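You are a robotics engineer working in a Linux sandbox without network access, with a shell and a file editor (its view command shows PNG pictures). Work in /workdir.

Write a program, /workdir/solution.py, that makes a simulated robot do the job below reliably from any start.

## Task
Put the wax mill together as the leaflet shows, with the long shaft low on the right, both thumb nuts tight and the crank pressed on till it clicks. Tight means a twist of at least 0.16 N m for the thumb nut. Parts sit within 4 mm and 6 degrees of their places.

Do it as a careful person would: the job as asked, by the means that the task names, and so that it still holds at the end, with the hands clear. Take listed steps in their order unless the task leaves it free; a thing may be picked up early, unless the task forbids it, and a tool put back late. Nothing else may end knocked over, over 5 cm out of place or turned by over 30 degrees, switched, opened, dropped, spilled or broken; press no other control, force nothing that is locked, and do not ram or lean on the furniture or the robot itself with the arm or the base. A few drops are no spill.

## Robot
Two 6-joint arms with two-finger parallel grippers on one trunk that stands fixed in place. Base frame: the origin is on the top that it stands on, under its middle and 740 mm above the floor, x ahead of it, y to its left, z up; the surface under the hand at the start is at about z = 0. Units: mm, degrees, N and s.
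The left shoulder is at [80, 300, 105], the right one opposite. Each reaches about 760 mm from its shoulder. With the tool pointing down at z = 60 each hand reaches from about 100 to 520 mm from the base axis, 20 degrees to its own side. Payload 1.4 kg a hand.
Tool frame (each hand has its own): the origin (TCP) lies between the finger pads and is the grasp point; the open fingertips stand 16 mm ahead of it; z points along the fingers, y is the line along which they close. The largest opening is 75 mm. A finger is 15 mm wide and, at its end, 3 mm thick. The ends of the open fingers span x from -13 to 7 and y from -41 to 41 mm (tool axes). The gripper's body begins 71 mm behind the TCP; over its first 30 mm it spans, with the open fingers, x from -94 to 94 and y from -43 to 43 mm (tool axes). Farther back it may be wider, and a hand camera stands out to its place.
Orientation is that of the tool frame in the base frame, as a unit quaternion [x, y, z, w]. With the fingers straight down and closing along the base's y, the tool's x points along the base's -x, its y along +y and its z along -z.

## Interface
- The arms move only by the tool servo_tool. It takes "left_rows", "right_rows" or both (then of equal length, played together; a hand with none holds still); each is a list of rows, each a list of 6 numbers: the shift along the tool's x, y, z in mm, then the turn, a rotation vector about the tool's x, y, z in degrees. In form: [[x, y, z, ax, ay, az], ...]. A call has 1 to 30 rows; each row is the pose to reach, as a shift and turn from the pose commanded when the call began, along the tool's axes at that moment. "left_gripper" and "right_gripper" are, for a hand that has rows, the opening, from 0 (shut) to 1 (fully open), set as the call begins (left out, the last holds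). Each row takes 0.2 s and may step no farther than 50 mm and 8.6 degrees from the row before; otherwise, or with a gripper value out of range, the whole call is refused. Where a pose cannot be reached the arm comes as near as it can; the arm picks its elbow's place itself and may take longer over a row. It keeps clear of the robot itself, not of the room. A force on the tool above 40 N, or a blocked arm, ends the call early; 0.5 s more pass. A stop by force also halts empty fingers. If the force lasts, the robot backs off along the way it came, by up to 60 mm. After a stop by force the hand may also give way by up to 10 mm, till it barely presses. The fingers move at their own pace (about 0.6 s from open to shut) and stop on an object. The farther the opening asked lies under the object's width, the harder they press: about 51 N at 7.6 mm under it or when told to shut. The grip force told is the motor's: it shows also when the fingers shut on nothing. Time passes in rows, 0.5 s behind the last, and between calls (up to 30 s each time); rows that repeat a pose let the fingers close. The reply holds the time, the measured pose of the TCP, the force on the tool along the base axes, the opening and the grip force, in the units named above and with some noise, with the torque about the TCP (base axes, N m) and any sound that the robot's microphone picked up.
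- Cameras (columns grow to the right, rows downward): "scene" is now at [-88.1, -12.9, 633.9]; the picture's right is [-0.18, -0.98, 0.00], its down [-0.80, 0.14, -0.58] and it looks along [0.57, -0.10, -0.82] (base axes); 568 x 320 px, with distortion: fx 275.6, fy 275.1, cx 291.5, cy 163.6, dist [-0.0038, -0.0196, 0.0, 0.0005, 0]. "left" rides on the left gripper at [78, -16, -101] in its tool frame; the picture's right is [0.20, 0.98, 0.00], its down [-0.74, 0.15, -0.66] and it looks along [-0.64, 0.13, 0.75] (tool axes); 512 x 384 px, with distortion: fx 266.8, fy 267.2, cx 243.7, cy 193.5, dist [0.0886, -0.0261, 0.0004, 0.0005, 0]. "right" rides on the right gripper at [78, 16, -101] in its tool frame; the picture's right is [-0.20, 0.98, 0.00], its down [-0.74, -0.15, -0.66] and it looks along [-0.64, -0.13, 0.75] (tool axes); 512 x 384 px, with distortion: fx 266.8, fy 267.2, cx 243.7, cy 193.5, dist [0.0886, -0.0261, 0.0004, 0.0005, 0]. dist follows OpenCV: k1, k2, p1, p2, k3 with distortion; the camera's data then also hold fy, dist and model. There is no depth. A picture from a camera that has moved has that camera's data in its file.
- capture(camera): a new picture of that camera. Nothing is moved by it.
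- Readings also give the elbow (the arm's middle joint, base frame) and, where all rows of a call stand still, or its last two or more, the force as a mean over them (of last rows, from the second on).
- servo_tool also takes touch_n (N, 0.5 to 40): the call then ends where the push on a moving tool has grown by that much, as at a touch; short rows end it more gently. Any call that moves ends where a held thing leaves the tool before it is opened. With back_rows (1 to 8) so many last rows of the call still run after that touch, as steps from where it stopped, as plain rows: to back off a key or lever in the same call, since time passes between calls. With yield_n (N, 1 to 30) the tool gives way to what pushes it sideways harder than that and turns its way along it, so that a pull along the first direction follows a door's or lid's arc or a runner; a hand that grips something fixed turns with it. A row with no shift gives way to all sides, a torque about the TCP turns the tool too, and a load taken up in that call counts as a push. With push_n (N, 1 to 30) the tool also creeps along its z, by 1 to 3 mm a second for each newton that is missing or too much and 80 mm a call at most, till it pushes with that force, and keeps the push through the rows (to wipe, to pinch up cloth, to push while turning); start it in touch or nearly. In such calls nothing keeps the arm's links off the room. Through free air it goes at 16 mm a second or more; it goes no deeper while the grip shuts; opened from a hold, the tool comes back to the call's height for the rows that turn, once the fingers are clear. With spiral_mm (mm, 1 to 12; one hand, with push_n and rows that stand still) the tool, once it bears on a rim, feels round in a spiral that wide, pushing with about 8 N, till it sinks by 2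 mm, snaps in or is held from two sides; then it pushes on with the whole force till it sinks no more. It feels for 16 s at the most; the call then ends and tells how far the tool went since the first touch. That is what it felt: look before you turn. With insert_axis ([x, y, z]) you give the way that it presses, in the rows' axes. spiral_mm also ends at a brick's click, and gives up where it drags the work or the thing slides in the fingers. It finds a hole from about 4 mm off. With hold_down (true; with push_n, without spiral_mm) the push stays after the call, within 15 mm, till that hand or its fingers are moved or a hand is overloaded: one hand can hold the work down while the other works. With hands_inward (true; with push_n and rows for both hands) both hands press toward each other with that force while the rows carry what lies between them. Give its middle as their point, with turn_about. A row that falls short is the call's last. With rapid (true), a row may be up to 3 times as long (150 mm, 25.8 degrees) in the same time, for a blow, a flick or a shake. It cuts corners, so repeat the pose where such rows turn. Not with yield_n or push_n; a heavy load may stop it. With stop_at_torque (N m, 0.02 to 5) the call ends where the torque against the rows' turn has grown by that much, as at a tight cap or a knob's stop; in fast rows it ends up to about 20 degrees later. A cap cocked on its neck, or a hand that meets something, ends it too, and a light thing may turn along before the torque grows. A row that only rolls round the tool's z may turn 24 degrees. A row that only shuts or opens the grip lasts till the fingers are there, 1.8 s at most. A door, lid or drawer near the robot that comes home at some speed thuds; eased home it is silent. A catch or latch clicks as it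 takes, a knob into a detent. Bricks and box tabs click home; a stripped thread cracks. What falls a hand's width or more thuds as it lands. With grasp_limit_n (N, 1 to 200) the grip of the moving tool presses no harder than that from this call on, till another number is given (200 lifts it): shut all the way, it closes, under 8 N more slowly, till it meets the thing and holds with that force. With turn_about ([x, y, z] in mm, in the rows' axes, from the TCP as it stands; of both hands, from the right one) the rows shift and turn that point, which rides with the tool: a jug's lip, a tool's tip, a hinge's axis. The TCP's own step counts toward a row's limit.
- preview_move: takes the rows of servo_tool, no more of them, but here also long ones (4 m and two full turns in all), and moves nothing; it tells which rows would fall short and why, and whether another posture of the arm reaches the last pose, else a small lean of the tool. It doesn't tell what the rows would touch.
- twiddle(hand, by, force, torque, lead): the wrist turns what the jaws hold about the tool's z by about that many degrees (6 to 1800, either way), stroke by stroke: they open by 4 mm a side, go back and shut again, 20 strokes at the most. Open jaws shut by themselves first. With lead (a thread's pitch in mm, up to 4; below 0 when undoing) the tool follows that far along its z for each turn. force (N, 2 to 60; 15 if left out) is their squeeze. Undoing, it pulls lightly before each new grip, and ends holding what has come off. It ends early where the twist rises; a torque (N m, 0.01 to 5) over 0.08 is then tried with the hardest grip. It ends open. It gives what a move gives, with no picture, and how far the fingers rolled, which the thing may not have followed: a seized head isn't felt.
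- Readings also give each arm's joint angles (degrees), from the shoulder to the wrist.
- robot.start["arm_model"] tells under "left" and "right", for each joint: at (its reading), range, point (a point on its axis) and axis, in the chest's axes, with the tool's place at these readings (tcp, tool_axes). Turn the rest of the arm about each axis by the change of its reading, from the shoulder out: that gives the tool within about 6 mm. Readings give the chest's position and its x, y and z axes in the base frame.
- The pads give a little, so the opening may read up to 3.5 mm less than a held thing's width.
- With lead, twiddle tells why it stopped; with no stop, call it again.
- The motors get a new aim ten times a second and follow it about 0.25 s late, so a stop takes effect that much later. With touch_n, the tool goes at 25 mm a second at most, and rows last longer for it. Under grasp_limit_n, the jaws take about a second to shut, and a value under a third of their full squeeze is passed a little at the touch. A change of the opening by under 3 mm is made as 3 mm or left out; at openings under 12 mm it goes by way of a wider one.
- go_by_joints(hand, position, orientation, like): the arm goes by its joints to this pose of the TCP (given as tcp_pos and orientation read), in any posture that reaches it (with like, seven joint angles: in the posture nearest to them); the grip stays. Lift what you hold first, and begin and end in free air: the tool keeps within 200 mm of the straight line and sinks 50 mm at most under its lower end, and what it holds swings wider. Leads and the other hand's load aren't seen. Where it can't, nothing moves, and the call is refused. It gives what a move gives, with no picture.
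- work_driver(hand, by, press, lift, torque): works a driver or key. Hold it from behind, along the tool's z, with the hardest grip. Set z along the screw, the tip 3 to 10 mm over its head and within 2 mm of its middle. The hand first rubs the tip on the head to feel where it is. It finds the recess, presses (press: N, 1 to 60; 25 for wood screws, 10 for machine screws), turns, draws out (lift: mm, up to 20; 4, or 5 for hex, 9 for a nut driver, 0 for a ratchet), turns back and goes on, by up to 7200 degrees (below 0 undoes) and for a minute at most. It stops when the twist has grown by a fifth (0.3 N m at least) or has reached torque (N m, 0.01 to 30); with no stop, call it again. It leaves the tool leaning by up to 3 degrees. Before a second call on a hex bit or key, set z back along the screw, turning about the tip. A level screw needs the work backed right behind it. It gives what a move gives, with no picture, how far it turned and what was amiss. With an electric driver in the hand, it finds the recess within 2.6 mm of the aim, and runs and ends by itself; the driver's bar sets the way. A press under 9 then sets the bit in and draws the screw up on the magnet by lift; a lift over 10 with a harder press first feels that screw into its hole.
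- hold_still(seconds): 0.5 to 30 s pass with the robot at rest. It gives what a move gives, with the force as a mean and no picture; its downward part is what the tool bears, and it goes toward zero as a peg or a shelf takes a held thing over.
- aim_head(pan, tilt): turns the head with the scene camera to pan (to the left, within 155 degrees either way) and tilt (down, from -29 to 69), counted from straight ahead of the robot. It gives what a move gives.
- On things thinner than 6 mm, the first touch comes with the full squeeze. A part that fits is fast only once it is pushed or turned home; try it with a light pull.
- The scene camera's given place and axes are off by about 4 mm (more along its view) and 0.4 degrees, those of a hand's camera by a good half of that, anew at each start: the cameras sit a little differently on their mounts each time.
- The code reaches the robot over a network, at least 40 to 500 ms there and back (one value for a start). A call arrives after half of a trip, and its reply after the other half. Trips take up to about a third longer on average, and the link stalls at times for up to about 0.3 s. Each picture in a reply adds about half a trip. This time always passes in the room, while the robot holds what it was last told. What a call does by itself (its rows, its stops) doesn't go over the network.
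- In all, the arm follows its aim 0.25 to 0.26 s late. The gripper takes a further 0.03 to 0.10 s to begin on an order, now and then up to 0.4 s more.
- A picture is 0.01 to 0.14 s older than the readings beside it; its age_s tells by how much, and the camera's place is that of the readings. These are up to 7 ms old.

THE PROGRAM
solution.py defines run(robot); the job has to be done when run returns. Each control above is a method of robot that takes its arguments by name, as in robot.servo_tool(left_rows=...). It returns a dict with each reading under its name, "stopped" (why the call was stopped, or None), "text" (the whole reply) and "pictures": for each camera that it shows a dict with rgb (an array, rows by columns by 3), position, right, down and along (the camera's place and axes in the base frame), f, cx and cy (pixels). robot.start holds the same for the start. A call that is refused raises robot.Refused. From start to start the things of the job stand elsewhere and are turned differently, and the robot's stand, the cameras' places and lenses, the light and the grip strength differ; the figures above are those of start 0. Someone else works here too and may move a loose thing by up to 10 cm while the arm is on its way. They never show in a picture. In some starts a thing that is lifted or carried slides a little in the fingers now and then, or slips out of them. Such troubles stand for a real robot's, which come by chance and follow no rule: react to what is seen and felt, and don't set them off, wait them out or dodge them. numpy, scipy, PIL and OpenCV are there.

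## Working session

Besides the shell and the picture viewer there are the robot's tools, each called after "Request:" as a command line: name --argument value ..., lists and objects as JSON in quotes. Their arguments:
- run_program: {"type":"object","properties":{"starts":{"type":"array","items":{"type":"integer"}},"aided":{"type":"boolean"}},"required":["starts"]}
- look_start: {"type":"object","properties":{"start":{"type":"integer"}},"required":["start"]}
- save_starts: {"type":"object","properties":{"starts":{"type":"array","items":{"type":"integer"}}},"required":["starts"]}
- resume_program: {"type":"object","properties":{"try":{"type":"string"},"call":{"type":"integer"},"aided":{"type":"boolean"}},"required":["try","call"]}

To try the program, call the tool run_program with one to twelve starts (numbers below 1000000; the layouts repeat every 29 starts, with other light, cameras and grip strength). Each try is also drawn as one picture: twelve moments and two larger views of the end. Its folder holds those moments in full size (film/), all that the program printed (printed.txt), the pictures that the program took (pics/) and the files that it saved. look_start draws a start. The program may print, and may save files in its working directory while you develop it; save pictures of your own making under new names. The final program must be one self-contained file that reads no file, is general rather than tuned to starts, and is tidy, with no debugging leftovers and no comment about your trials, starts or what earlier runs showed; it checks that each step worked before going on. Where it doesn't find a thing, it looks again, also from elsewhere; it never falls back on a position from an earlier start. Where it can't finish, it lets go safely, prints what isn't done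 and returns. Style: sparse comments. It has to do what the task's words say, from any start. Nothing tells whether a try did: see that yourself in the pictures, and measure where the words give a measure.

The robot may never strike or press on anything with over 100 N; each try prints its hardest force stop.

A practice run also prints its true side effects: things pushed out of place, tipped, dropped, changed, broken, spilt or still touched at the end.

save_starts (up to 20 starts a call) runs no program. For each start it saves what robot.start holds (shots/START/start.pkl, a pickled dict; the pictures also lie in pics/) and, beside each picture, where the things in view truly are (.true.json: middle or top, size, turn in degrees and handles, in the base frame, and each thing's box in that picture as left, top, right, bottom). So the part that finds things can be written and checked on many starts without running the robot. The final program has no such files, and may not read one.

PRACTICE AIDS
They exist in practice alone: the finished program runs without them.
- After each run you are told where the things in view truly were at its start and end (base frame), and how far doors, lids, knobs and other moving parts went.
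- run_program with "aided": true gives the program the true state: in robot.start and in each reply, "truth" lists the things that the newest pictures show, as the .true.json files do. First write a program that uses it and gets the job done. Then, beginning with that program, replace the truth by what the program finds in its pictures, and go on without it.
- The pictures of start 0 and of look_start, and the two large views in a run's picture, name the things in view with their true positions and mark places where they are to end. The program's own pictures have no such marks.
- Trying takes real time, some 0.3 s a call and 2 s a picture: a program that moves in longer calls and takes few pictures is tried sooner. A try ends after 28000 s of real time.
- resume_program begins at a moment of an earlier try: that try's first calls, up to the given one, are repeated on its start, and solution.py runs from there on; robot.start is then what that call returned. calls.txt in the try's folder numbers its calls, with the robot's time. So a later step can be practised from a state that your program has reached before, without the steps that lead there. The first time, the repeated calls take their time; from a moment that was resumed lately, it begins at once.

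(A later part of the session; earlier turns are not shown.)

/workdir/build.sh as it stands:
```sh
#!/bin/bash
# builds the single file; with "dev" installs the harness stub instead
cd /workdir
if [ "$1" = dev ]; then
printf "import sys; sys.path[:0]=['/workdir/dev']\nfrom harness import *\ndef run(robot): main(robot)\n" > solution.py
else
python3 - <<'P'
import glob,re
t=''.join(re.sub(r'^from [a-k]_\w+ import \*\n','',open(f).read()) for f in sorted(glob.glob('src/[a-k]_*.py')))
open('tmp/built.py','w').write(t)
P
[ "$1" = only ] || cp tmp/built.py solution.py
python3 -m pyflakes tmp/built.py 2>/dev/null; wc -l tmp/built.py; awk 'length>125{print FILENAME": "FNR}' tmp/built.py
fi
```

```bash
cd /workdir && cat src/h_plan.py
```

```text
from g_motion import *


# ---------------------------------------------------------------- choosing grasps

@dataclasses.dataclass
class Grasp:
    T: np.ndarray
    width: float
    opening: float
    cost: float
    firm: bool

    @property
    def release(self):
        return max(self.width + 8, 27)


def grasps(width, pads, yaws, pitches, cost=0.0, rolls=(0,), gap=24, firm=True, back=8):
    """Grasps that put the middle of the fingers' ends at the pad points; only firm ones serve for fitting."""
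    return [Grasp(pose(p, tool_axes(yaw, pitch, roll)) @ pose(-back * EZ), width, min(width + gap, 75),
                  cost + norm(np.subtract(p, np.mean(pads, 0))) / 12
                  + (min(abs(pitch - 20), 45) + abs(wrap(roll, 90))) / 10, firm)
            for p in pads for yaw in yaws for pitch in pitches for roll in rolls]


def row(x, ys, z):
    return [(x, y, z) for y in ys]


PITCHES, ANY_PITCH, ALL_ROUND = range(0, 46, 5), range(-35, 56, 10), np.arange(-180, 180, 7.5)
GRASPS = dict(
    trough=grasps(3, row(-27.5, range(-16, 17, 4), 37), [90, -90], range(15, 46, 5))
    + grasps(58, row(0, (-32, -16, 0, 16, 32), 35), [90], ANY_PITCH, firm=False)
    + grasps(3, [(-8, 56.5, 35), (0, 56.5, 35)], [0, 180], range(20, 46, 5), 4, firm=False)
    + grasps(58, [(0, 40, 23), (0, 40, 10), (0, 40, 36)], [90], ALL_ROUND, 5, firm=False, back=4)
    + grasps(46, [(20, 46, 23)], [0], ALL_ROUND, 5, (-90, 90), firm=False, back=0),
    long=grasps(44, row(0, range(-18, 19, 6), -4), [-90, 90], PITCHES),
    short=grasps(44, row(0, range(-18, 19, 6), -4), [90], PITCHES),
    block=grasps(27, [(0, 0, 25)], [0], PITCHES) + grasps(27, [(-2, 0, 24)], [0], range(55, 101, 5), 3)
    + grasps(27, [(0, 0, 20)], [0], ANY_PITCH, 3, (-12, 0, 12), 16, False)
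    + grasps(27, [(0, 0, 18)], [0], ALL_ROUND, 5, firm=False, back=12)
    + grasps(26, [(0, 8, 19)], [90], ALL_ROUND, 5, gap=18, firm=False, back=10),
    bridge=grasps(13.6, row(0, (-8, 0, 8), 20), [90], PITCHES) + grasps(59, [(0, 0, 20)], [0], PITCHES, 3),
    board=grasps(48, row(0, range(-48, 49, 8), 11), [90], PITCHES)
    + grasps(48, row(0, range(-70, 71, 14), 12), [90], [*ANY_PITCH, 40, 50], 4, (-6, 0, 6), 15, False),
    nut=grasps(30, [(0, 0, 14.5)], [0], PITCHES)
    + grasps(30, [(0, 0, 12.5)], [0], ANY_PITCH, 3, (-10, 0, 10), 14, False)
    + grasps(30, [(0, 0, 16)], [0], ANY_PITCH, 5, (-20, 20), 14, False)
    + grasps(30, [(-6, 0, 14), (5, 0, 14)], [0], ANY_PITCH, 6, (-10, 0, 10), 11, False)
    + grasps(30, [(0, 0, 10)], [0], ALL_ROUND, 5, firm=False, back=11),
    crank=grasps(26, row(HANDLE_X, (-50, -42), 0), [90], (45, 50, 55), -3, (-15, 0, 15, 165, 180, 195))
    + grasps(26, row(HANDLE_X, (-50, -42), 0), [90, -90], ANY_PITCH, 2, (-20, 0, 20, 160, 180, 200), firm=False, back=10)
    + grasps(6, [(30, -21, 0)], [0, 180], ANY_PITCH, 3, (0, 180), firm=False, back=11))
HALF_TURN, ROLLED = spins(2, [0, 180]), spins(1, np.arange(0, 360, 10))
SYMMETRIES = dict(trough=HALF_TURN, long=ROLLED, short=np.r_[ROLLED, ROLLED @ HALF_TURN[1]], block=HALF_TURN,
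                  bridge=HALF_TURN, board=HALF_TURN, nut=spins(2, np.arange(0, 360, 10)), crank=np.eye(4)[None])


@dataclasses.dataclass
class Approach:
    """The poses that a part passes on its way in, and the opened hand's ways out: shifts, or mm straight back."""
    stops: np.ndarray
    exits: list
    frame: Thing = None
    cost: float = 0.0

    @property
    def way(self):
        return self.frame.T @ self.stops if self.frame else self.stops

    @property
    def direction(self):
        A, B = self.way[1:3, :3, 3]
        return (B - A) / norm(B - A)


@dataclasses.dataclass
class Plan:
    arm: Arm
    grasp: Grasp
    picked: np.ndarray
    approach: Approach


STANDOFF, LIFT, BACK_OUT = pose(-50 * EZ), pose(30 * EZ), [50, 30]
TIPS = (0, 12, -12, 25, -25, 40, -40)


def best_of(costs, extra, count):
    """The best index and its further cost, which is slow to work out; None if there is none."""
    found, least, further, since = None, np.inf, np.inf, 0
    for index in cheapest(costs, count):
        since += found is not None
        if costs[index] >= least or since > 25:
            break
        more = extra(*index)
        if costs[index] + more < least:
            found, least, further = index, costs[index] + more, more
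    return found, further


def crowding(slack, least=1.0):
    return 9 * max(0.0, 1 / max(slack, 0.3) - 0.4) if slack > least else np.inf


def shunning(arm, tools):
    """The added cost of tool poses like those that have failed before."""
    return sum(4.0 * ((norm(tools[..., :3, 3] - T[:3, 3], axis=-1) < 40)
                      & ((tools[..., :3, :3] * T[:3, :3]).sum((-1, -2)) > 2.85)) for T in arm.shunned)


def tipped(kind, grasp, angles):
    """Small turns about the line between the fingers, after which a part that is let go falls back on its side."""
    return np.array([turned(np.eye(4), angle * grasp.T[:3, 1], middle(kind)) for angle in angles])


def above_table(tools):
    """Whether a hand comes from above and stays off the table."""
    X = np.r_[PALM.corners, HAND["left"].corners[-8:], np.vstack([V for _, V in make_fingers(42)])]
    return ((tools[..., 2, :3] @ X.T).min(-1) + tools[..., 2, 3] > 1.5) & (tools[..., 2, 2] < -0.55)


class Planner(Mover):
    @staticmethod
    def slack(arm, stops, opening, bodies):
        """The least clearance on a straight way."""
        q, room = backward(arm.base, np.array([stops[0], *lines(stops, 8)]))
        points, least = hand_points(arm, opening), min(3.5, (room.min() - 1) / 2)
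        for part in (q[::-12], *(q[k::3] for k in range(min(3, len(q))))):
            if least > -1:
                least = min(least, clearance(arm, part, points, bodies, 12).min())
        return least

    def lifts(self, kind, T, tool):
        """The tool's poses as it gets a part free of where it lies."""
        x, y, _ = apply(inv(self.frame.T) @ T, middle(kind))
        if abs(x) > 45 or abs(y) > 95:
            return [LIFT @ tool]
        if kind == "trough":
            return [shifted(tool, 14 * EZ - out * self.frame.T[:3, 0]) for out in (0, 135)]
        return [shifted(tool, EZ * max(STUD_TOP + 6 - lowest(kind, T), 20))]

    def pick_cost(self, arm, thing, T, grasp):
        tool, least = T @ grasp.T, 3.0
        bodies = self.obstacles(arm, [thing]) + self.zones(arm, tool)
        for stops, opening, others, bonus in (([tool], grasp.opening, [(thing.shape, T)], 0.4),
                                              ([tool @ STANDOFF, tool @ pose(-14 * EZ)], grasp.opening, [], -1),
                                              ([tool, *self.lifts(thing.kind, T, tool)], grasp.width, [], 0.4)):
            if least > 1:
                least = min(least, bonus + self.slack(arm, stops, opening, bodies + others))
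        return crowding(least)

    def exit_from(self, arm, thing, tool, opening, exits):
        """The freest of the ways out, with its clearance."""
        bodies, ways = self.obstacles(arm, [thing]) + self.zones(arm, tool), []
        for way in exits:
            stops = [tool @ pose(-way * EZ)] if np.isscalar(way) else [shifted(tool, v) for v in way]
            ways.append((self.slack(arm, [tool, *stops], opening, bodies), stops))
            if ways[-1][0] > 1.5:
                break
        return max(ways, key=lambda way: way[0])

    def put_cost(self, arm, thing, approach, grasp, needed=None):
        tools, needed = approach.way @ grasp.T, needed or (0.1 if thing.hand else 1.0)
        X = np.vstack([apply(T, skin(thing.shape, 16)) for T in lines([approach.way[0], *approach.way], 20)])
        loose = [t for t in self.things if t is not thing and not t.placed and t.kind != "frame"]
        least = min([t.shape.distance(apply(inv(t.T), X), 12.0).min() / 5 for t in loose] + [3.0])
        if least > needed:
            bodies = self.obstacles(arm, [thing]) + self.zones(arm, tools[-1])
            least = min(least + 1, self.slack(arm, tools, grasp.width, bodies))
        if least > needed:
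            least = min(least, 0.7 + self.exit_from(arm, thing, tools[-1], grasp.release - 2, approach.exits)[0])
        return crowding(least, needed)

    @staticmethod
    def table_costs(arm, tools):
        """How hard tool poses at the table are to come to and to leave; infinite out of reach."""
        cost, down = np.full(tools.shape[:-2], np.inf), tools[..., 2, 2] < -0.55
        q, room = backward(arm.base, np.stack([tools[down], tools[down] @ STANDOFF, LIFT @ tools[down]]))
        room = room.min(0)
        cost[down] = np.where(room > 3, 30 / np.maximum(room, 1) + np.abs(q[0, :, 5]) / 60, np.inf)
        return cost + 8 * np.abs(tools[..., 2, 1]) + shunning(arm, tools)

    @staticmethod
    def mill_costs(arm, tools, approaches, least):
        tools = np.array([a.way for a in approaches]) @ tools[:, None, None]
        q, room = backward(arm.base, tools)
        room = room.min(-1)
        cost = 40 / np.maximum(room, 1) + np.abs(q[..., -1, 5]) / 60 + [a.cost for a in approaches]
        return np.where(room > least, cost + shunning(arm, tools[:, :, 2]), np.inf)

    def approaches(self, kind, side):
        """The ways into the mill for a part; side tells the left one of a pair from the right one."""
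        up, stroke, turns = [[45 * EZ]], [], SYMMETRIES[kind][:1 if kind == "trough" else None]
        if kind == "trough":
            ways = [([(x, 0, z + tilt / 2) for x, z in ((-135, high), (0, high), (0, BASE_TOP))], rot(-EY * tilt),
                     tilt / 5 + high / 12 - 2) for tilt in (8, 12, 16) for high in (24, 42)]
            exits = [[(-7, 0, 27), (-125, 0, 27)], [(-2, 0, 28), (-125, 0, 28)]]
        elif kind in ("long", "short"):
            ways = [([(0, 0, 205), (0, 0, 177), (0, 0, SHAFT_Z + 44 * (kind == "short"))], None, 0)]
            exits = [[(110 if kind == "long" else 70) * EZ], *BACK_OUT]
        elif kind == "block":
            ways, exits = [([(0, side * CHEEK_Y, z) for z in (190, 169, BLOCK_Z + 3)], None, 0)], up + BACK_OUT
        elif kind == "bridge":
            ways, exits = [([(0, 0, z) for z in (205, STUD_TOP + 3, BRIDGE_Z)], None, 0)], BACK_OUT + up
        elif kind == "nut":
            ways = [([(side * STUD_X, side * CHEEK_Y, z) for z in (208, STUD_TOP + 4.5, STUD_TOP - 2)], None, 0)]
            exits, stroke = BACK_OUT + up, spins(2, [-50, -100])
        elif kind == "board":
            ways = [([(PIN_X - 30, 0, 137), (PIN_X, 0, 121), (PIN_X, 0, 111)], rot(-EY * tilt), tilt / 3)
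                    for tilt in (10, 13, 16, 19, 22)]
            exits = [[(-8, 0, 22), (-60, 0, 36)]]
        else:
            ways = [([(0, SHOULDER_Y - y, SHAFT_Z) for y in (45, 19, 0, -12)], rot(EY * spin), abs(spin - 90) / 30)
                    for spin in range(-60, 241, 10)]
            exits = BACK_OUT
        ways = [([pose(p, R) for p in stops] + [pose(stops[-1]) @ T for T in stroke], cost) for stops, R, cost in ways]
        return [Approach(np.array(stops) @ S, exits, self.frame, cost) for stops, cost in ways for S in turns]

    def resting_places(self, thing, up):
        """Poses on free table where a part may be laid down, with a cost for each."""
        bodies = [(t.shape, t.T) for t in self.things if t is not thing and t.hand is None] + self.fixtures
        bodies += [(SHAPES["trough"], flat(*at[:2])) for kind, at in self.last_seen.items() if kind in self.missing()]
        turn = 360 if thing.kind in ("crank", "long") or abs(up[2]) < 1 else 1 if thing.kind == "nut" else 180
        places = np.array([flat(x, y, 0, yaw) for x in range(130, 450, 35) for y in range(-420, 421, 35)
                           for yaw in range(0, turn, 30)]) @ lying(thing.kind, up)
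        X = (skin(thing.shape, 30) @ places[:, :3, :3].swapaxes(1, 2) + places[:, None, :3, 3]).reshape(-1, 3)
        room = np.min([shape.distance(apply(inv(T), X), 60.0) for shape, T in bodies], 0)
        room = room.reshape(len(places), -1).min(1)
        cost = 160 / np.maximum(room, 1) + norm(places[:, :2, 3] - self.place(thing)[:2, 3], axis=1) / 150
        return places[room > 25], cost[room > 25]

    def plan(self, thing, side, stopover=False):
        """A plan that fits the part; else, or if a stopover is asked, one that lays it down to be gripped anew."""
        kind, options, turns = thing.kind, GRASPS[thing.kind], SYMMETRIES[thing.kind]
        if thing.hand:
            options = [dataclasses.replace(thing.grasp, T=inv(thing.T))] + options
        approaches, poses = self.approaches(kind, side), self.place(thing) @ turns
        tools, own, firm = (np.array([getattr(g, key) for g in options]) for key in ("T", "cost", "firm"))
        pick = np.array([self.table_costs(arm, poses @ tools[:, None]) for arm in self.arms])
        put = np.full((2, len(options), len(approaches)), np.inf)
        put[:, firm] = [self.mill_costs(arm, tools[firm], approaches, 1 if thing.hand else 4) for arm in self.arms]
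        if thing.hand:
            pick[:] = np.inf
            pick[self.arms.index(thing.hand), 0, 0] = 0

        @functools.cache
        def picked(a, g):
            if thing.hand:
                return poses[0], 0
            k, cost = best_of(pick[a, g], lambda k: self.pick_cost(self.arms[a], thing, poses[k], options[g]), 36)
            return k and poses[k], cost

        @functools.cache
        def fitted(a, g):
            k, cost = best_of(put[a, g], lambda k: self.put_cost(self.arms[a], thing, approaches[k], options[g]), 24)
            return k and approaches[k[0]], cost

        def both(a, g):
            return picked(a, g)[1] + fitted(a, g)[1] if np.isfinite(picked(a, g)[1]) else np.inf

        def some(among, costs, check=lambda a, g: (None, 0)):
            """A few grasps of each arm that pass the check, with their costs."""
            costs = np.where(among, own + costs.min(2), np.inf)
            found = [(a, g) for a in (0, 1) for g in itertools.islice(
                (g for g, in cheapest(costs[a], 400) if np.isfinite(check(a, g)[1])), 8)]
            return [(self.arms[a], options[g], check(a, g)[0], costs[a, g] + check(a, g)[1]) for a, g in found]

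        direct = not stopover and best_of(own + pick.min(2) + put.min(2), both, 250)[0]
        if direct:
            return Plan(self.arms[direct[0]], options[direct[1]], picked(*direct)[0], fitted(*direct)[0])
        ups, tips = SIDES.get(kind, [EZ]), np.array([tipped(kind, g, TIPS[:3]) @ g.T for g in options])
        usable = np.array([above_table(lying(kind, up) @ turns[:, None, None] @ tips).any(0) for up in ups])
        takes, lays = usable[..., 0], usable.any(2)
        takes[:, 0] &= thing.hand is None
        onward = [functools.partial(some, take, put, fitted) for take in takes]
        for _ in range(3):
            leads = np.zeros(len(options), bool)
            for up, lay, seconds in zip(ups, lays, onward):
                if seconds := seconds():
                    leads |= lay
                    firsts = some(lay, pick, picked)
                    if plan := firsts and self.plan_stopover(thing, up, firsts, seconds, TIPS[:3]):
                        return plan
            onward = [functools.partial(some, take & leads, np.zeros((2, 1, 1))) for take in takes]
        if thing.hand:
            as_it_hangs = tool_axes(0, 15)[2] @ thing.T[:3, :3]
            for up, height in [(up, 0) for up in ups] + [(as_it_hangs, 14)]:
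                if plan := self.plan_stopover(thing, up, some(True, pick, picked), [], TIPS, height):
                    return plan
        raise Trouble(f"no grasp was found for the {kind}")

    def plan_stopover(self, thing, up, firsts, seconds, angles, height=0):
        """Lays a part down with one of the first grasps where one of the second ones can take it."""
        kind, turns, legs = thing.kind, SYMMETRIES[thing.kind], []
        turns = turns[::3 if len(turns) > 2 else 1]
        for arm, grasp, picked, cost in firsts:
            tips = [(tip, abs(angle)) for tip, angle in zip(tipped(kind, grasp, angles), angles)
                    if above_table(pose(height * EZ) @ lying(kind, up) @ turns @ tip @ grasp.T).any()]
            legs += [(arm, grasp, picked, cost + angle / 3, tip) for tip, angle in tips[:2]]
        legs = sorted(legs, key=lambda leg: leg[3])[:16]
        places, spot = self.resting_places(thing, up)
        if not legs or not len(places):
            return None
        places = pose(height * EZ) @ places[:, None] @ turns

        def costs(arm, T, cost):
            return self.table_costs(arm, places @ T) + np.where(above_table(places[0] @ T), cost, np.inf)

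        down = np.array([costs(arm, tip @ grasp.T, cost) for arm, grasp, _, cost, tip in legs])
        again = np.array([costs(arm, grasp.T, cost) for arm, grasp, _, cost in seconds])

        @functools.cache
        def hop(i, p):
            P = places[p, down[i, p].argmin()] @ legs[i][4]
            P = shifted(P, EZ * (height - lowest(kind, P)))
            approach = Approach(np.array([LIFT @ P, pose(4 * EZ) @ P, P]), BACK_OUT)
            return approach, self.put_cost(legs[i][0], thing, approach, legs[i][1])

        @functools.cache
        def retaken(j, p):
            return self.pick_cost(seconds[j][0], thing, places[p, again[j, p].argmin()], seconds[j][1]) if seconds else 0

        total = down.min(2)[:, None] + (1.5 * again.min(2) if seconds else 0) + spot
        for table in (total, total + self.random.uniform(0, 12, total.shape)):
            found = best_of(table, lambda i, j, p: hop(i, p)[1] + (np.isfinite(hop(i, p)[1]) and retaken(j, p)), 200)[0]
            if found:
                return Plan(*legs[found[0]][:3], hop(found[0], found[2])[0])
```

```bash
cd /workdir && ./build.sh && cat src/e_arm.py src/f_world.py
```

```text
2261 tmp/built.py
from d_vision import *


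# ---------------------------------------------------------------- arm geometry

UPPER_ARM, FOREARM, ELBOW_BEND, WRIST_LINK = 264.0, 252.3, 13.76, 74.1
SHOULDER = np.array([20.0, 105.0])
TCP_OFFSET = np.array([44.2, 0, 166.2])
JOINT_LOW, JOINT_HIGH = np.array([[-146, -88, 2, -88, -88, -118], [146, 118, 175, 88, 88, 118]])


def spins(axis, angles):
    """Poses turned about one of the axes by each of the angles."""
    a = np.radians(angles)
    i, j = (axis + 1) % 3, (axis + 2) % 3
    T = np.tile(np.eye(4), np.shape(a) + (1, 1))
    T[..., i, i] = T[..., j, j] = np.cos(a)
    T[..., j, i], T[..., i, j] = np.sin(a), -np.sin(a)
    return T


def forward(base, q):
    """The poses of upper arm, forearm, wrist and tool."""
    tilt = np.cumsum(q[..., 1:4], -1) - [0, ELBOW_BEND, 0]
    links = spins(2, q[..., :1]) @ spins(1, tilt)
    tool = links[..., 2, :, :] @ spins(0, q[..., 4]) @ spins(2, q[..., 5])
    pan = np.radians(q[..., 0])
    at = np.stack([base[0] + SHOULDER[0] * np.cos(pan), base[1] + SHOULDER[0] * np.sin(pan), SHOULDER[1] + 0 * pan], -1)
    for k, length in enumerate((UPPER_ARM, FOREARM, WRIST_LINK)):
        links[..., k, :3, 3] = at
        at = at + length * links[..., k, :3, 2]
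    tool[..., :3, 3] = at + tool[..., :3, :3] @ TCP_OFFSET
    return tool, links


def backward(base, T):
    """Joint angles of tool poses, and the room in degrees that is left to the nearest limit."""
    x, y, z = np.moveaxis(T[..., :3, 3] - T[..., :3, :3] @ TCP_OFFSET - [*base, 0], -1, 0)
    pan = np.arctan2(y, x)
    c, s = np.cos(pan)[..., None], np.sin(pan)[..., None]
    out, across = c * T[..., 0, :3] + s * T[..., 1, :3], c * T[..., 1, :3] - s * T[..., 0, :3]
    tilt = np.arctan2(out[..., 2], T[..., 2, 2]) % (2 * np.pi)
    radius = np.hypot(x, y)
    r, z = radius - WRIST_LINK * np.sin(tilt) - SHOULDER[0], z - WRIST_LINK * np.cos(tilt) - SHOULDER[1]
    cosine = (r * r + z * z - UPPER_ARM ** 2 - FOREARM ** 2) / (2 * UPPER_ARM * FOREARM)
    bend = np.arccos(np.clip(cosine, -1, 1))
    lift = np.arctan2(r, z) - np.arctan2(FOREARM * np.sin(bend), UPPER_ARM + FOREARM * np.cos(bend))
    q = np.degrees(np.stack([pan, lift, bend, tilt - lift - bend, -np.arcsin(np.clip(across[..., 2], -1, 1)),
                             np.arctan2(across[..., 0], across[..., 1])], -1))
    q += np.array([0, 0, ELBOW_BEND, -ELBOW_BEND, 0, 0])
    room = np.minimum(q - JOINT_LOW, JOINT_HIGH - q).min(-1)
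    unusual = np.minimum(np.minimum(np.degrees(bend) - 20, (radius - 60) / 3), 76 - np.abs(q[..., 4]))
    return q, np.minimum(room, unusual)
from e_arm import *


# ---------------------------------------------------------------- what is known of arms and things

# Errors of an arm: six joint offsets, the give of three joints, what is left at the tool, the camera's mount.
OFFSETS, GIVE, REST, MOUNT = slice(0, 6), slice(6, 9), slice(9, 15), slice(15, 21)
REST_SIGMA = np.array([1.2, 1.2, 1.2, 0.3, 0.3, 0.3])
ARM_SIGMA = np.r_[[1.6] * 6, [0.12] * 3, REST_SIGMA, [2.0] * 3, [0.3] * 3]
HEAD_SIGMA = np.r_[[0] * 15, 3, 3, 6, [0.4] * 3]
COUNT = dict(frame=1, trough=1, bridge=1, board=1, cradle=1, crank=1, block=2, nut=2, long=1, short=1)
MASS = dict(long=0.3, short=0.3, trough=0.1, bridge=0.1, board=0.05, crank=0.1)


class Thing:
    """Its pose is in the base frame or, while it is held, in that tool's frame."""

    def __init__(self, kind, T):
        self.kind, self.shape, self.T = kind, SHAPES[kind], T
        self.hand = self.grasp = self.plan = None
        self.placed = self.fitted = self.tumbled = False
        self.refits = 0


class Arm:
    def __init__(self, hand, start):
        self.hand, self.side = hand, 1 if hand == "left" else -1
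        self.base = (np.array(start["arm_model"][hand]["point"][0]) + start["chest position"])[:2]
        self.errors, self.load, self.watching = np.zeros(21), None, False
        self.way_out, self.shunned = [], []
        self.errors[GIVE] = 0.12
        self.parked = np.array([15.0 * self.side, -30, 90, 70, 0, 0])
        self.take_readings(start)
        self.aim = self.read
        self.mount = inv(self.read) @ View(start["pictures"][hand]).pose

    def take_readings(self, reply):
        R = Rotation.from_quat(reply[self.hand + "_orientation"]).as_matrix()
        self.read, self.opening = pose(reply[self.hand + "_tcp_pos"], R), reply[self.hand + "_opening"]
        self.force, self.torque = (np.array(reply[self.hand + k]) for k in ("_force", "_wrist_torque"))
        self.squeeze = reply[self.hand + "_gripper_force"]

    def offsets(self, q):
        """True less read joint angles; the pitch joints give under the weight that they carry."""
        tool, links = forward(self.base, q)
        out = np.array([*rot(EZ * q[0])[:2, 0], 0])
        r = np.r_[links[:, :3, 3] @ out, apply(tool, [(-44.2, 0, -166.2), (-44, 0, -100), (0, 0, 0)]) @ out]
        at = np.r_[(r[:3] + r[1:4]) / 2, r[3:]]
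        mass = np.array([1.2, 1.0, 0.4, 0.4, 0.7, MASS.get(self.load.kind, 0) if self.load else 0])
        torque = [mass[k:] @ (at[k:] - r[k]) * 9.81e-3 for k in range(3)]
        return self.errors[OFFSETS] + np.r_[0, self.errors[GIVE] * torque, 0, 0]

    def true(self, read=None):
        q = backward(self.base, self.read if read is None else read)[0]
        return forward(self.base, q + self.offsets(q))[0] @ twist(self.errors[REST])

    def as_read(self, T):
        q = backward(self.base, T @ inv(twist(self.errors[REST])))[0]
        return forward(self.base, q - self.offsets(q - self.offsets(q)))[0]

    def camera(self, given):
        return self.true(given @ inv(self.mount)) @ self.lens()

    def lens(self):
        return self.mount @ twist(self.errors[MOUNT])

    def joints(self):
        return backward(self.base, self.true())[0]

    def bodies(self, q=None):
        tool, links = forward(self.base, self.joints() if q is None else q)
        hand = [(HAND[self.hand], tool)] + [(shape, tool @ T) for shape, T in fingers(self.opening)]
        return hand + list(zip(LINKS, links))


class Head:
    hand = "scene"

    def __init__(self):
        self.errors = np.zeros(21)

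    def camera(self, given):
        return given @ twist(self.errors[MOUNT])


class World:
    """A Kalman filter over the errors of arms and cameras and the poses of the things."""

    def __init__(self, start):
        self.arms, self.head = [Arm(hand, start) for hand in HANDS], Head()
        self.things, self.slots, self.cov, self.white = [], {}, np.zeros((0, 0)), {}
        self.last_seen, self.fallen = {}, set()
        for arm in self.arms:
            self.assume(arm, np.diag(ARM_SIGMA ** 2))
        self.assume(self.head, np.diag(HEAD_SIGMA ** 2))
        self.fixtures = [(ARM_FOOT, flat(*arm.base)) for arm in self.arms] + [(HEAD_POLE, np.eye(4))]

    def assume(self, key, cov):
        if key not in self.slots:
            self.slots[key] = np.arange(len(cov)) + len(self.cov)
            self.cov = np.pad(self.cov, (0, len(cov)))
        i = self.slots[key]
        self.cov[i] = self.cov[:, i] = 0
        self.cov[np.ix_(i, i)] = cov

    def loosen(self, key, cov, part=slice(None)):
        i = self.slots[key][part]
        self.cov[np.ix_(i, i)] += cov

    def state(self):
        return self.cov.copy(), {key: (key.T if isinstance(key, Thing) else key.errors).copy() for key in self.slots}

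    def restore(self, state):
        self.cov = state[0].copy()
        for key, value in state[1].items():
            setattr(key, "T" if isinstance(key, Thing) else "errors", value.copy())

    def travelled(self, arm, way):
        keep, i = np.exp(-way / 200), self.slots[arm][REST]
        arm.errors[REST] *= keep
        self.cov[i] *= keep
        self.cov[:, i] *= keep
        self.loosen(arm, np.diag(REST_SIGMA ** 2) * (1 - keep ** 2), REST)

    def lay(self, thing, T, shift, turn):
        """Takes the thing to lie on the table, within so many mm and degrees."""
        thing.T, thing.hand = T, None
        self.assume(thing, planar(T, shift, turn))
        if thing not in self.things:
            self.things.append(thing)

    def attach(self, thing, T, sigmas):
        """Takes the thing to sit in the mill, so that it shares the doubt of the frame's pose."""
        thing.T, thing.hand = T, None
        self.assume(thing, spread(sigmas))
        i, j, A = self.slots[thing], self.slots[self.frame], adjoint(inv(T) @ self.frame.T)
        self.cov[i] += A @ self.cov[j]
        self.cov[:, i] += self.cov[:, j] @ A.T

    def upset(self, thing):
        """Notes that a thing may have come to lie on another side."""
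        thing.tumbled = True
        self.fallen.add(thing.kind)

    def forget(self, thing):
        self.things.remove(thing)
        self.last_seen[thing.kind] = self.place(thing)[:3, 3]
        if thing.hand:
            thing.hand.load = None
            self.upset(thing)

    def of_kind(self, *kinds):
        return [t for t in self.things if t.kind in kinds]

    def missing(self):
        return [kind for kind, count in COUNT.items() if len(self.of_kind(kind)) < count]

    @property
    def frame(self):
        return self.of_kind("frame")[0]

    @staticmethod
    def place(thing):
        return thing.T if thing.hand is None else thing.hand.true() @ thing.T

    def shot(self, eye, picture):
        """A picture, with its colours set against the table's."""
        view = View(picture)
        view.eye = eye
        uv = np.stack(np.meshgrid(*(np.arange(3, n, 6) for n in view.size)), -1).reshape(-1, 2)
        X = self.table_points(view, uv)
        bare = (X[:, 0] > -100) & (X[:, 0] < 700) & (np.abs(X[:, 1]) < 600)
        bare &= view.mask(self.in_view(view))[uv[:, 1], uv[:, 0]] == 0
        tint = view.tint[uv[bare, 1], uv[bare, 0]]
        if len(tint) > 400:
            self.white[eye] = np.median(tint[tint[:, 2] > np.percentile(tint[:, 2], 30)], 0)
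        view.tint -= self.white.get(eye, 0)
        return view

    @staticmethod
    def table_points(view, uv, height=0.0):
        C = view.eye.camera(view.pose)
        D = view.rays(uv) @ C[:3, :3].T
        return C[:3, 3] + D * (height - C[2, 3]) / np.minimum(D[:, 2:], -1e-3)

    def seen_from(self, view, thing):
        if thing.hand is view.eye:
            return inv(view.eye.lens()) @ thing.T
        return inv(view.eye.camera(view.pose)) @ self.place(thing)

    def in_view(self, view, but=None):
        """Everything that may hide something, in the camera's frame."""
        eye, C = view.eye, inv(view.eye.camera(view.pose))
        robot = self.fixtures + [body for arm in self.arms if arm is not eye for body in arm.bodies()]
        bodies = [(t.shape, self.seen_from(view, t)) for t in self.things if t is not but]
        bodies += [(shape, C @ T) for shape, T in robot]
        if eye is not self.head:
            bodies += [(shape, inv(eye.lens()) @ T) for shape, T in fingers(eye.opening) + [(PALM, np.eye(4))]]
        return [(shape, T) for shape, T in bodies if view.may_show(shape, T)]

    def match(self, view, thing, others=None):
        """Fits a thing to a picture without taking the result over."""
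        T, G = self.seen_from(view, thing), np.zeros((6, len(self.cov)))
        if not view.may_show(thing.shape, T):
            return dict(d=np.zeros(6), share=0.0, length=0.0)
        for source in {view.eye, thing.hand or view.eye}:
            for k, i in enumerate(self.slots[source]):
                if self.cov[i, i] > 0:
                    source.errors[k] += 0.02
                    G[:, i] = untwist(inv(T) @ self.seen_from(view, thing)) * 50
                    source.errors[k] -= 0.02
        G[:, self.slots[thing]] = np.eye(6)
        before = G @ self.cov @ G.T + np.diag([0.2, 0.2, 0.2, 0.05, 0.05, 0.05]) ** 2
        others = self.in_view(view, thing) if others is None else others
        d, after, share, length = view.fit(thing.shape, T, before, others)
        return dict(G=G, before=before, after=after, d=d, share=share, length=length)

    def accept(self, m):
        gain = self.cov @ m["G"].T @ inv(m["before"])
        self.cov -= gain @ (m["before"] - m["after"]) @ gain.T
        change = gain @ m["d"]
        for key, i in self.slots.items():
            if isinstance(key, Thing):
                key.T = key.T @ twist(change[i])
            else:
                key.errors += change[i]

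    def observe(self, view, thing, least=0.33):
        """Takes over what the picture shows of a thing; the less that is, the better it has to fit."""
        m = self.match(view, thing)
        there = (m["share"] - least) * m["length"] > 30
        if there:
            self.accept(m)
        return there
```

```bash
cd /workdir && cat src/c_parts.py && cat dev/harness.py && cat tmp/show.sh tmp/dryall.sh tmp/ed.py
```

```text
from b_shape import *


# ---------------------------------------------------------------- the parts, in the mill's axes (x away, y left)

CHEEK_Y, STUD_X, PIN_X = 71.0, 24.0, -67.0
BASE_TOP, SLOT_FOOT, BRACKET_TOP, CHEEK_TOP, STUD_TOP = 12.0, 82.0, 102.0, 165.0, 187.5
SHAFT_Z, BLOCK_Z, BRIDGE_Z, NUT_Z, SHOULDER_Y, HANDLE_X = 90.0, 142.0, 172.0, 180.0, -93.5, 57.7


def ring(radius, axis, at):
    return lathe([(radius, 0)], axis, at, 16)


def make_frame():
    prong = np.vstack([box((8.35, 40), (62, 80), (SLOT_FOOT, CHEEK_TOP - 4.5)), box((11.4, 37), (65, 77), [CHEEK_TOP])])
    side = [prism([(-52, BASE_TOP), (52, BASE_TOP), (40, SLOT_FOOT), (-40, SLOT_FOOT)], (62, 80), 1),
            prong, mirrored(prong, 0),
            prism([(-40, BRACKET_TOP), (-88, BRACKET_TOP), (-88, 95), (-40, 70)], (64, 78), 1)]
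    rib = prism([(29.6, BASE_TOP), (36, BASE_TOP), (36, 19.5), (34, 19.5)], (-40, 40), 1)
    base = np.vstack([box((-59.3, 59.3), (-99.3, 99.3), (1.2, 10.3)), box((-57.8, 57.8), (-97.8, 97.8), (0, 11.8))])
    pieces = [("green", V) for V in [base, rib, mirrored(rib, 0), *side, *(mirrored(V, 1) for V in side)]]
    for s in (1, -1):
        pieces += [("steel", lathe([(3.8, CHEEK_TOP), (3.8, STUD_TOP)], 2, (s * STUD_X, s * CHEEK_Y, 0))),
                   ("steel", lathe([(3, BRACKET_TOP), (3, 113), (1.2, 117)], 2, (PIN_X, s * CHEEK_Y, 0)))]
    return Shape(pieces)


def make_cradle():
    wall = [box((-70, 70), (63.6, 77.6), (3, 22))]
    wall += [box(x, (63.6, 77.6), (22, 36)) for x in ((-70, -54), (-36, 36), (54, 70))]
    return Shape([("wood", V) for V in [box((-69, 69), (-83.4, 83.4), (0, 3)), *wall, *(mirrored(V, 1) for V in wall)]])


def make_roller(long):
    pieces = [[(21.3, -56), (22, -55.3), (22, 55.3), (21.3, 56)], [(13, 56), (13, 59)], [(13, -56), (13, -59)],
              [(8, 59), (8, 81)], [(8, -59), (8, -81 - 12.5 * long)]]
    if long:
        pieces.append([(6, -93.5), (6, -106.5), (4.2, -109.5)])
    return Shape([("steel", lathe(p, 1)) for p in pieces])


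def make_trough():
    side, end = box((26, 28.8), (-57.7, 57.7), (0, 46)), box((-26, 26), (54.9, 57.7), (0, 46))
    floor = box((-26, 26), (-54.9, 54.9), (0, 4))
    return Shape([("copper", V) for V in (side, mirrored(side, 0), end, mirrored(end, 1), floor)])


def make_block():
    flange = box((-12.75, 12.75), (9.65, 13.3), (6.1, 29.7))
    core = np.vstack([box((-8.1, 8.1), (-9.65, 9.65), (2.8, 29.7)), box((-5.7, 5.7), (-9.65, 9.65), [0])])
    return Shape([("brass", V) for V in (flange, mirrored(flange, 1), core)])


def make_bridge():
    grip = np.vstack([box((-6.5, 6.5), (-29, 29), (7.8, 25.5)), box((-4.3, 4.3), (-26.8, 26.8), [27.7])])
    return Shape([("red", box((-34.8, 34.8), (-85.8, 85.8), (0, 7.8))), ("red", grip)],
                 [("red", ring(4.7, 2, (s * STUD_X, s * CHEEK_Y, 7.8)), EZ) for s in (1, -1)])


def make_board():
    return Shape([("brown", box((-23.85, 23.85), (-83.9, 83.9), (0, 11.7)))],
                 [("brown", ring(3.4, 2, (0, s * CHEEK_Y, 11.7)), EZ) for s in (1, -1)])


def make_nut():
    return Shape([("iron", lathe([(14.8, 5), (14.8, 17)], 2)), ("iron", lathe([(8.6, 0), (8.6, 5)], 2))],
                 [("iron", ring(4.2, 2, (0, 0, 17)), EZ), ("iron", ring(4.2, 2, (0, 0, 0)), -EZ)])


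def make_crank():
    """Its origin is the mouth of the socket; the arm lies along x."""
    grip = lathe([(9.7, -24.8), (13, -31), (13, -70), (10.1, -74.8)], 1, (HANDLE_X, 0, 0))
    return Shape([("iron", lathe([(13, -24), (13, 0)], 1)), ("iron", box((10, 65), (-24, -18), (-7.7, 7.7))),
                  ("wood", grip)], [("iron", ring(7.6, 1, (0, 0, 0)), EY)])


def make_fingers(opening):
    layers = [box((7, -3.5), (0, 2.2), [15]), box((7, -29), (1.4, 6.6), [-13]), box((7, -64), (3.2, 23), [-47.5]),
              box((7, -96), (3.6, 25), (-54, -69))]
    return [("finger", (np.vstack(pair) + EY * opening / 2) * [1, s, 1])
            for s in (1, -1) for pair in zip(layers, layers[1:])]


def plain(*pieces):
    return Shape([("robot", V) for V in pieces])


def make_hand(side):
    camera = box((-14, 14), (-14, 14), (-14, 14)) @ (rot(-EZ * side * 11.5) @ rot(-EY * 41)).T + (92.5, -side * 19, -118)
    stalk = np.r_[box([-20], (side * 2, -side * 18), (-135, -115)), box([86], (-side * 9, -side * 27), (-133, -113))]
    return plain(PALM.corners, lathe([(31, -96), (31, -195)], 2, (-44, 0, 0), 8), stalk, camera)


SHAPES = dict(frame=make_frame(), cradle=make_cradle(), trough=make_trough(), long=make_roller(True),
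              short=make_roller(False), block=make_block(), bridge=make_bridge(), board=make_board(), nut=make_nut(),
              crank=make_crank(), leaflet=Shape([("paper", prism([(-96, 0), (42, 265), (96, 0)], (-210, 210), 1))]))
IN_CRADLE = dict(long=pose((-45, 0, 30)), short=pose((45, 0, 30)))
SHAPES["rack"] = Shape(SHAPES["cradle"].pieces + [(name, apply(T, V)) for kind, T in IN_CRADLE.items()
                                                  for name, V in SHAPES[kind].pieces])
CRANK_ARM = Shape(SHAPES["crank"].pieces[:2])
FINGERS = [Shape(make_fingers(0)[:3]), Shape(make_fingers(0)[3:])]
OPEN_FINGERS = Shape([make_fingers(75)[k] for k in (0, 1, 3, 4)])
SHAPES["tips"] = OPEN_FINGERS
PALM = plain(box((-92, 7), (-41, 41), (-96, -68)))
HAND = {hand: make_hand(side) for hand, side in zip(HANDS, (1, -1))}
LINKS = [plain(box((-36, 36), (-36, 36), (-30, 200)), box((-45, 45), (-54, 54), (190, 305))),
         plain(prism([(-35, -30), (35, -30), (33, 280), (-33, 280), (-85, 0)], (-38, 38), 1)),
         plain(box((-48, 40), (-36, 36), (0, 105)), lathe([(34, -98), (34, -30)], 0, (0, 0, 74), 10))]
ARM_FOOT = plain(box((-38, 38), (-102, 102), (0, 5)), lathe([(39, 0), (39, 60), (48, 75), (48, 140)], 2, n=12))
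# The room that the robot itself keeps free round an arm's foot.
FOOT_ZONE = plain(np.vstack([lathe([(26, 0), (26, 34), (22.5, 47), (13, 56.5), (1, 60)], 2, at, 12)
                             for at in box((-17, 17), (-93, 93), [0])]), lathe([(60, 0), (60, 180)], 2, n=12))
HEAD_POLE = plain(lathe([(58, 0), (58, 30)], 2, n=10),
                  np.r_[box((-40, 40), (-40, 40), [30]), box((-190, -115), (-30, 30), [520])])


def fingers(opening):
    return [(FINGERS[0], pose((0, opening / 2, 0))), (FINGERS[1], pose((0, -opening / 2, 0)))]


# The sides that a part may lie on, as its axis that then points up, the proper one first.
SIDES = dict(block=(EZ, EX, EY, -EZ), nut=(EZ, EX, -EZ), trough=(EZ, EY, EX, -EZ), crank=(EZ, -EZ))
ROUND = dict(long=EY, short=EY, nut=EZ)


def middle(kind):
    return (SHAPES[kind].low + SHAPES[kind].high) / 2


def lowest(kind, T):
    return apply(T, SHAPES[kind].corners)[:, 2].min()


def lying(kind, up=EZ):
    """The pose of a part that lies with one axis up and its middle over the origin."""
    axis = np.cross(up, EZ) + 1e-9 * EX
    T = pose(R=rot(axis / norm(axis) * np.degrees(np.arccos(up[2]))))
    return shifted(T, -np.r_[apply(T, middle(kind))[:2], lowest(kind, T)])


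def on_table(kind, T):
    """The nearest pose in which a part rests on the table."""
    up, axis = T[2, :3], ROUND.get(kind, np.zeros(3))
    side = up * (1 - axis) if axis.any() and abs(up @ axis) < 0.7 else up * (np.abs(up) == np.abs(up).max())
    for _ in range(3):
        T = turned(T, np.degrees(np.cross(T[:3, :3] @ side / norm(side), EZ)), T[:3, 3])
    return shifted(T, -EZ * lowest(kind, T))
import sys, os, pickle, time, traceback, glob
sys.path[:0]=['/workdir/src','/workdir/dev','/workdir/tmp']
import importlib
from k_job import *
import k_job
from viz import overlay, truth_pose
np.set_printoptions(linewidth=200,suppress=True,precision=1)
from viz import NAMED
NAME={id(v):k for k,v in NAMED.items()}
def _named(k): return NAMED[k]
Shape.__reduce__=lambda s:(_named,(NAME[id(s)],))
STOP_AT=float(open('/workdir/tmp/stop_at').read()) if 'DRY' not in os.environ else 1e12
T0=time.time()
class Tap:
    limit=2200
    def __init__(s,robot,n=0):
        s.robot=robot; s.start=robot.start; s.Refused=robot.Refused; s.n=n; s.t=robot.start['time_s']; s.truth=robot.start.get('truth'); s.out=open('calls.log','w')
    def __getattr__(s,name):
        def f(**k):
            if s.t>s.limit or time.time()>STOP_AT: raise TimeoutError
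            try: r=getattr(s.robot,name)(**k)
            except s.Refused as e:
                print('REFUSED',name,e); raise
            s.n+=1; s.t=r.get('time_s',s.t); s.truth=r.get('truth',s.truth); s.last=r
            h=[h for h in HANDS if h+'_rows' in k or k.get('hand')==h]
            line='%d %.1f %s '%(s.n,s.t,name)+' '.join('%s=%s'%(a,len(b) if a.endswith('rows') and a!='back_rows' else np.round(b,2) if not isinstance(b,str) else b) for a,b in k.items())
            for x in h: line+=' | %s F%s M%s o%.1f g%.0f'%(r[x+'_tcp_pos'],r[x+'_force'],r[x+'_wrist_torque'],r[x+'_opening'],r[x+'_gripper_force'])
            extra=[l for l in r['text'].split('\n') if l and 'joints allow' not in l and not any(l.startswith(p) for p in('time_s','left_','right_','chest','head pan','truth','stops so far'))]
            s.out.write(line+' '+' '.join(extra)[:400]+'\n'); s.out.flush()
            if (r.get('stopped') and 'stop_at_torque' not in k) or 'heard' in r['text']: print('  !',s.n,' '.join(extra)[:110])
            return r
        return f
class Dev(Job):
    views=None; tracking=False; verbose=True; side=1; step=0
    def log(s,*a):
        with open('log.txt','a') as f: print(*a,file=f)
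    def say(s,*a): s.log('[%d %.0fs]'%(s.robot.n,s.robot.t),*a)
    def tell(s,*a): s.say(*a); print('[%d %.0fs]'%(s.robot.n,s.robot.t),*a,flush=True)
    def flush(s,keep=0):
        s.views=s.views or []
        while len(s.views)>keep:
            v=s.views.pop(0); os.makedirs('ov',exist_ok=True)
            pickle.dump(dict(pic=v.pic,eye=v.eye.hand,items=[(t.kind,T) for t,T in v.drawn.items()],others=[(t.kind,T) for t,T in v.all],white=s.white.get(v.eye),truth=v.truth,state=v.state,label=v.label,prior=v.prior),open('ov/%04d.pkl'%v.n,'wb'))
    def shot(s,eye,picture):
        s.flush(1); v=super().shot(eye,picture); v.drawn={}; v.truth=s.robot.truth; v.n=s.robot.n; v.pic=picture; v.label=''; v.prior=[]; s.views.append(v)
        v.state=pickle.dumps({k:x for k,x in s.__dict__.items() if k not in('robot','views')})
        v.all=[(t,s.seen_from(v,t)) for t in s.things]
        return v
    def match(s,view,thing,others=None):
        m=super().match(view,thing,others); m['thing']=thing; m['view']=view
        m['T0']=s.seen_from(view,thing)
        if thing is not s.trial and m['length']>0:
            view.prior.append((thing.kind,m['T0'],m['before'],m['share'],[(NAME[id(a)],T) for a,T in (s.in_view(view,thing) if others is None else others) if id(a) in NAME]))
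            if m['length']>0: view.label+=' %s%d'%(thing.kind[:3],100*m['share'])
        return m
    def accept(s,m):
        super().accept(m); v=m['view']; t=m['thing']
        v.drawn[t]=s.seen_from(v,t)
        if s.verbose and not s.tracking: s.log('    %d %s %s sh%.2f len%d d%s sd%s'%(v.n,v.eye.hand[0],t.kind,m['share'],m['length'],m['d'],np.sqrt(np.diag(m['after']))))
    def add(s,kind,T,view):
        n=len(s.things); super().add(kind,T,view); s.say('add',kind,T[:2,3],round(yaw_of(T)),'up',T[2,:3],len(s.things)>n)
    def plan(s,thing,side,**k):
        p=super().plan(thing,side,**k); g=p.grasp.T; w=p.approach.way[2]
        s.say('plan',thing.kind,p.arm.hand,'w',p.grasp.width,'pad',apply(g,8*EZ),'z',g[:3,2].round(2).tolist(),'final c%.1f'%p.approach.cost if p.approach.frame else 'hop %s'%w[:2,3])
        return p
    def inspect(s,arm,*a,**k):
        t=arm.load; r=super().inspect(arm,*a,**k); P=inv(s.frame.T)@s.place(t)
        s.say('held',t.kind,'at',P[:3,3],'miss',s.miss(t,s.side)[3:],'TRUE',s.true_of(t)); return r
    def true_of(s,t):
        tr=s.robot.truth
        if not tr: return ''
        tr=tr['things'] if isinstance(tr,dict) else tr
        c=apply(s.place(t),(t.shape.low+t.shape.high)/2)
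        near=[x for x in tr if truth_pose(x)[0]==t.kind]
        if not near: return '-'
        x=min(near,key=lambda x:norm(c-x['centre'])); F=s.frame.T[:3,3]; F0=np.array([round((F[0]+2)/50)*50-2,round(F[1]/50)*50,0])
        return '%s yaw %s tilt %s err %s'%(np.array(x['centre'])-F0,x['yaw'],x['tilt'],(c-F)-(np.array(x['centre'])-F0))
    def track(s,views,t,*a,**k):
        s.tracking=True; T0=t.T; r=super().track(views,t,*a,**k); s.tracking=False
        views=[v for v in views if v]
        for v in views:
            if any(r): v.drawn[t]=s.seen_from(v,t)
        s.log('    %d track %s %s'%(s.robot.n,t.kind,r),*['%s:%s'%(v.eye.hand[0],'/'.join('%d'%(100*p[3]) for p in v.prior if p[0]==t.kind)) for v in views],'moved',untwist(inv(T0)@t.T))
        if not t.hand and t.placed: s.say('check',t.kind,r,s.miss(t,s.side),'TRUE',s.true_of(t))
        return r
    def route(s,arm,goal,opening):
        t0=time.process_time(); w=super().route(arm,goal,opening)
        if arm.load:
            P=forward(arm.base,joint_lines(w,12))[0]@arm.load.T; z=np.array([lowest(arm.load.kind,T) for T in P]); d=norm(np.diff(P[:,:3,3],axis=0),axis=1)
            s.say('route',arm.load.kind,'low' if len(w)>4 else 'SWAY','len %.0f high %.0f max %.0f minx %.0f t %.1f'%(d.sum(),d[z[1:]>75].sum(),z.max(),P[:,0,3].min(),time.process_time()-t0))
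        return w
    def post_watch(s,t,ap):
        super().post_watch(t,ap); o=s.other(t.hand); C=o.true()@o.mount
        s.say('watch',o.watching,o.hand,C[:3,3]-s.frame.T[:3,3],C[:3,2].round(2).tolist())
        if not o.watching: s.tell('no watcher for',t.kind)
    def turn_nut(s,arm,t,height,firm):
        r=super().turn_nut(arm,t,height,firm); d=arm.true()[:3,3]-t.T[:3,3]; M=arm.torque[2]+np.cross(d,arm.force)[2]/1000
        (s.tell if r else s.say)('stroke h%.1f firm %.2f angle %.0f M %.2f g%.0f'%(height,firm,s.stroke_angle(t),M,arm.squeeze),r); return r
    def wind(s,t,arm,way):
        s.say('wind',arm.hand,'spin %.0f'%s.spin(t),len(way),'z',way[1][:3,2].round(2).tolist(),way[-1][:3,2].round(2).tolist()); super().wind(t,arm,way)
    def hang(s,t,*a):
        b=s.spin(t); super().hang(t,*a); s.tell('hung %.0f -> %.0f'%(b,s.spin(t)))
    def report(s,e): s.tell('TROUBLE',e,[f.name for f in traceback.extract_tb(e.__traceback__)][2:][-4:])
    def bring(s,thing,approach): super().bring(thing,approach); s.checkpoint('at_%s%d'%(thing.kind,s.side),thing=thing,approach=approach)
    def checkpoint(s,name,**extra):
        s.flush(); d={k:v for k,v in s.__dict__.items() if k!='robot'}
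        pickle.dump((d,s.robot.n,dict(extra,step=s.step)),open('ck_%s.pkl'%name,'wb')); s.say('CHECKPOINT',name)
def load(robot,path,cls=Dev):
    d,n,extra=pickle.load(open(path,'rb'))
    job=cls.__new__(cls); job.__dict__.update(d); job.robot=Tap(robot,n)
    return job,extra
def main(robot,resume=None,steps=STEPS,then=None,cls=Dev,first=None):
    job=None
    try:
        if resume:
            job,extra=load(robot,resume,cls); start=extra['step']
            if first: first(job,extra); start+=1
        else:
            job=cls(Tap(robot)); start=0
            if not job.persist(job.survey): return
            if job.missing(): job.tell('missing',job.missing())
        for i in range(start,len(steps)):
            job.step=i; job.checkpoint(str(i)); job.side=steps[i][1]; job.say('STEP',steps[i])
            if not job.persist(job.fit,*steps[i]): job.tell('GAVE UP',steps[i]); break
            t=min((t for t in job.of_kind(steps[i][0]) if t.fitted),key=lambda t:norm(job.miss(t,job.side)[:3]))
            job.say('miss',t.kind,job.miss(t,job.side))
        job.checkpoint('end')
        if then: then(job)
        job.persist(lambda:[job.park(a) for a in job.arms])
    except Trouble as e: print('TROUBLE',e,[f.name for f in traceback.extract_tb(e.__traceback__)][1:])
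    except Exception: traceback.print_exc(file=sys.stdout,limit=-3)
    if job: job.flush(); job.tell('end',time.strftime('%H:%M',time.gmtime(T0)),time.strftime('%H:%M',time.gmtime()),'cpu %.0f'%time.process_time())

def replay(run,n):
    """world state before picture n of a run, and that picture's view"""
    d=pickle.load(open('/workdir/runs/%s/ov/%04d.pkl'%(run,n),'rb'))
    W=Job.__new__(Job); W.__dict__.update(pickle.loads(d['state']))
    eye=W.head if d['eye']=='scene' else W.arms[HANDS.index(d['eye'])]
    return W,W.shot(eye,d['pic']),d

def which(robot,*paths):
    """the checkpoint whose readings match those that the program starts with"""
    def err(p):
        d=pickle.load(open(p,'rb'))[0]
        return sum(norm(a.read[:3,3]-robot.start[a.hand+'_tcp_pos']) for a in d['arms'])
    ps=[q for p in paths for q in glob.glob('/workdir/runs/'+p)]
    p=min(ps,key=err); print('resume',p[14:],round(err(p),1)); return p
def start_number(robot):
    def err(p): return norm(np.subtract(pickle.load(open(p,'rb'))['pictures']['scene']['position'],robot.start['pictures']['scene']['position']))
    p=min(glob.glob('/workdir/shots/*/start.pkl'),key=err)
    return int(p.split('/')[-2]) if err(p)<.3 else None
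#!/bin/bash
# show.sh run from to : merged log and calls
r=/workdir/runs/$1
( grep -v capture $r/calls.log | sed 's/left joints.*//; s/right joints.*//; s/servo_tool //; s/^\([0-9]*\) /\1 0 C /'; sed 's/^ *\[*\([0-9]*\) /\1 1 /' $r/log.txt ) | sort -s -n -k1,1 -k2,2 | awk -v a=$2 -v b=$3 '$1>=a && $1<=b {$2=""; print}' | grep -v "${4:-XXXX}" | cut -c1-190
for n in $@; do mkdir -p tmp/dry$n; DRY=/workdir/tmp/dry$n ./py tmp/dry.py "[$n]" | grep -v "stroke\|made up\|watcher\|-> 0\| end" | tr "\n" " "; grep "plan.*hop" tmp/dry$n/log.txt | cut -d" " -f4 | uniq | tr "\n" " "; echo; done
def sub(path,*pairs):
    s=open(path).read()
    for a,b in zip(pairs[::2],pairs[1::2]):
        assert s.count(a)==1,(path,s.count(a),a[:70]); s=s.replace(a,b)
    open(path,'w').write(s)
def span(path,a,b,new):
    s=open(path).read(); assert s.count(a)==1,(path,a); i=s.index(a); j=len(s) if b is None else s.index(b,i+1)
    open(path,'w').write(s[:i]+new+s[j:])
```

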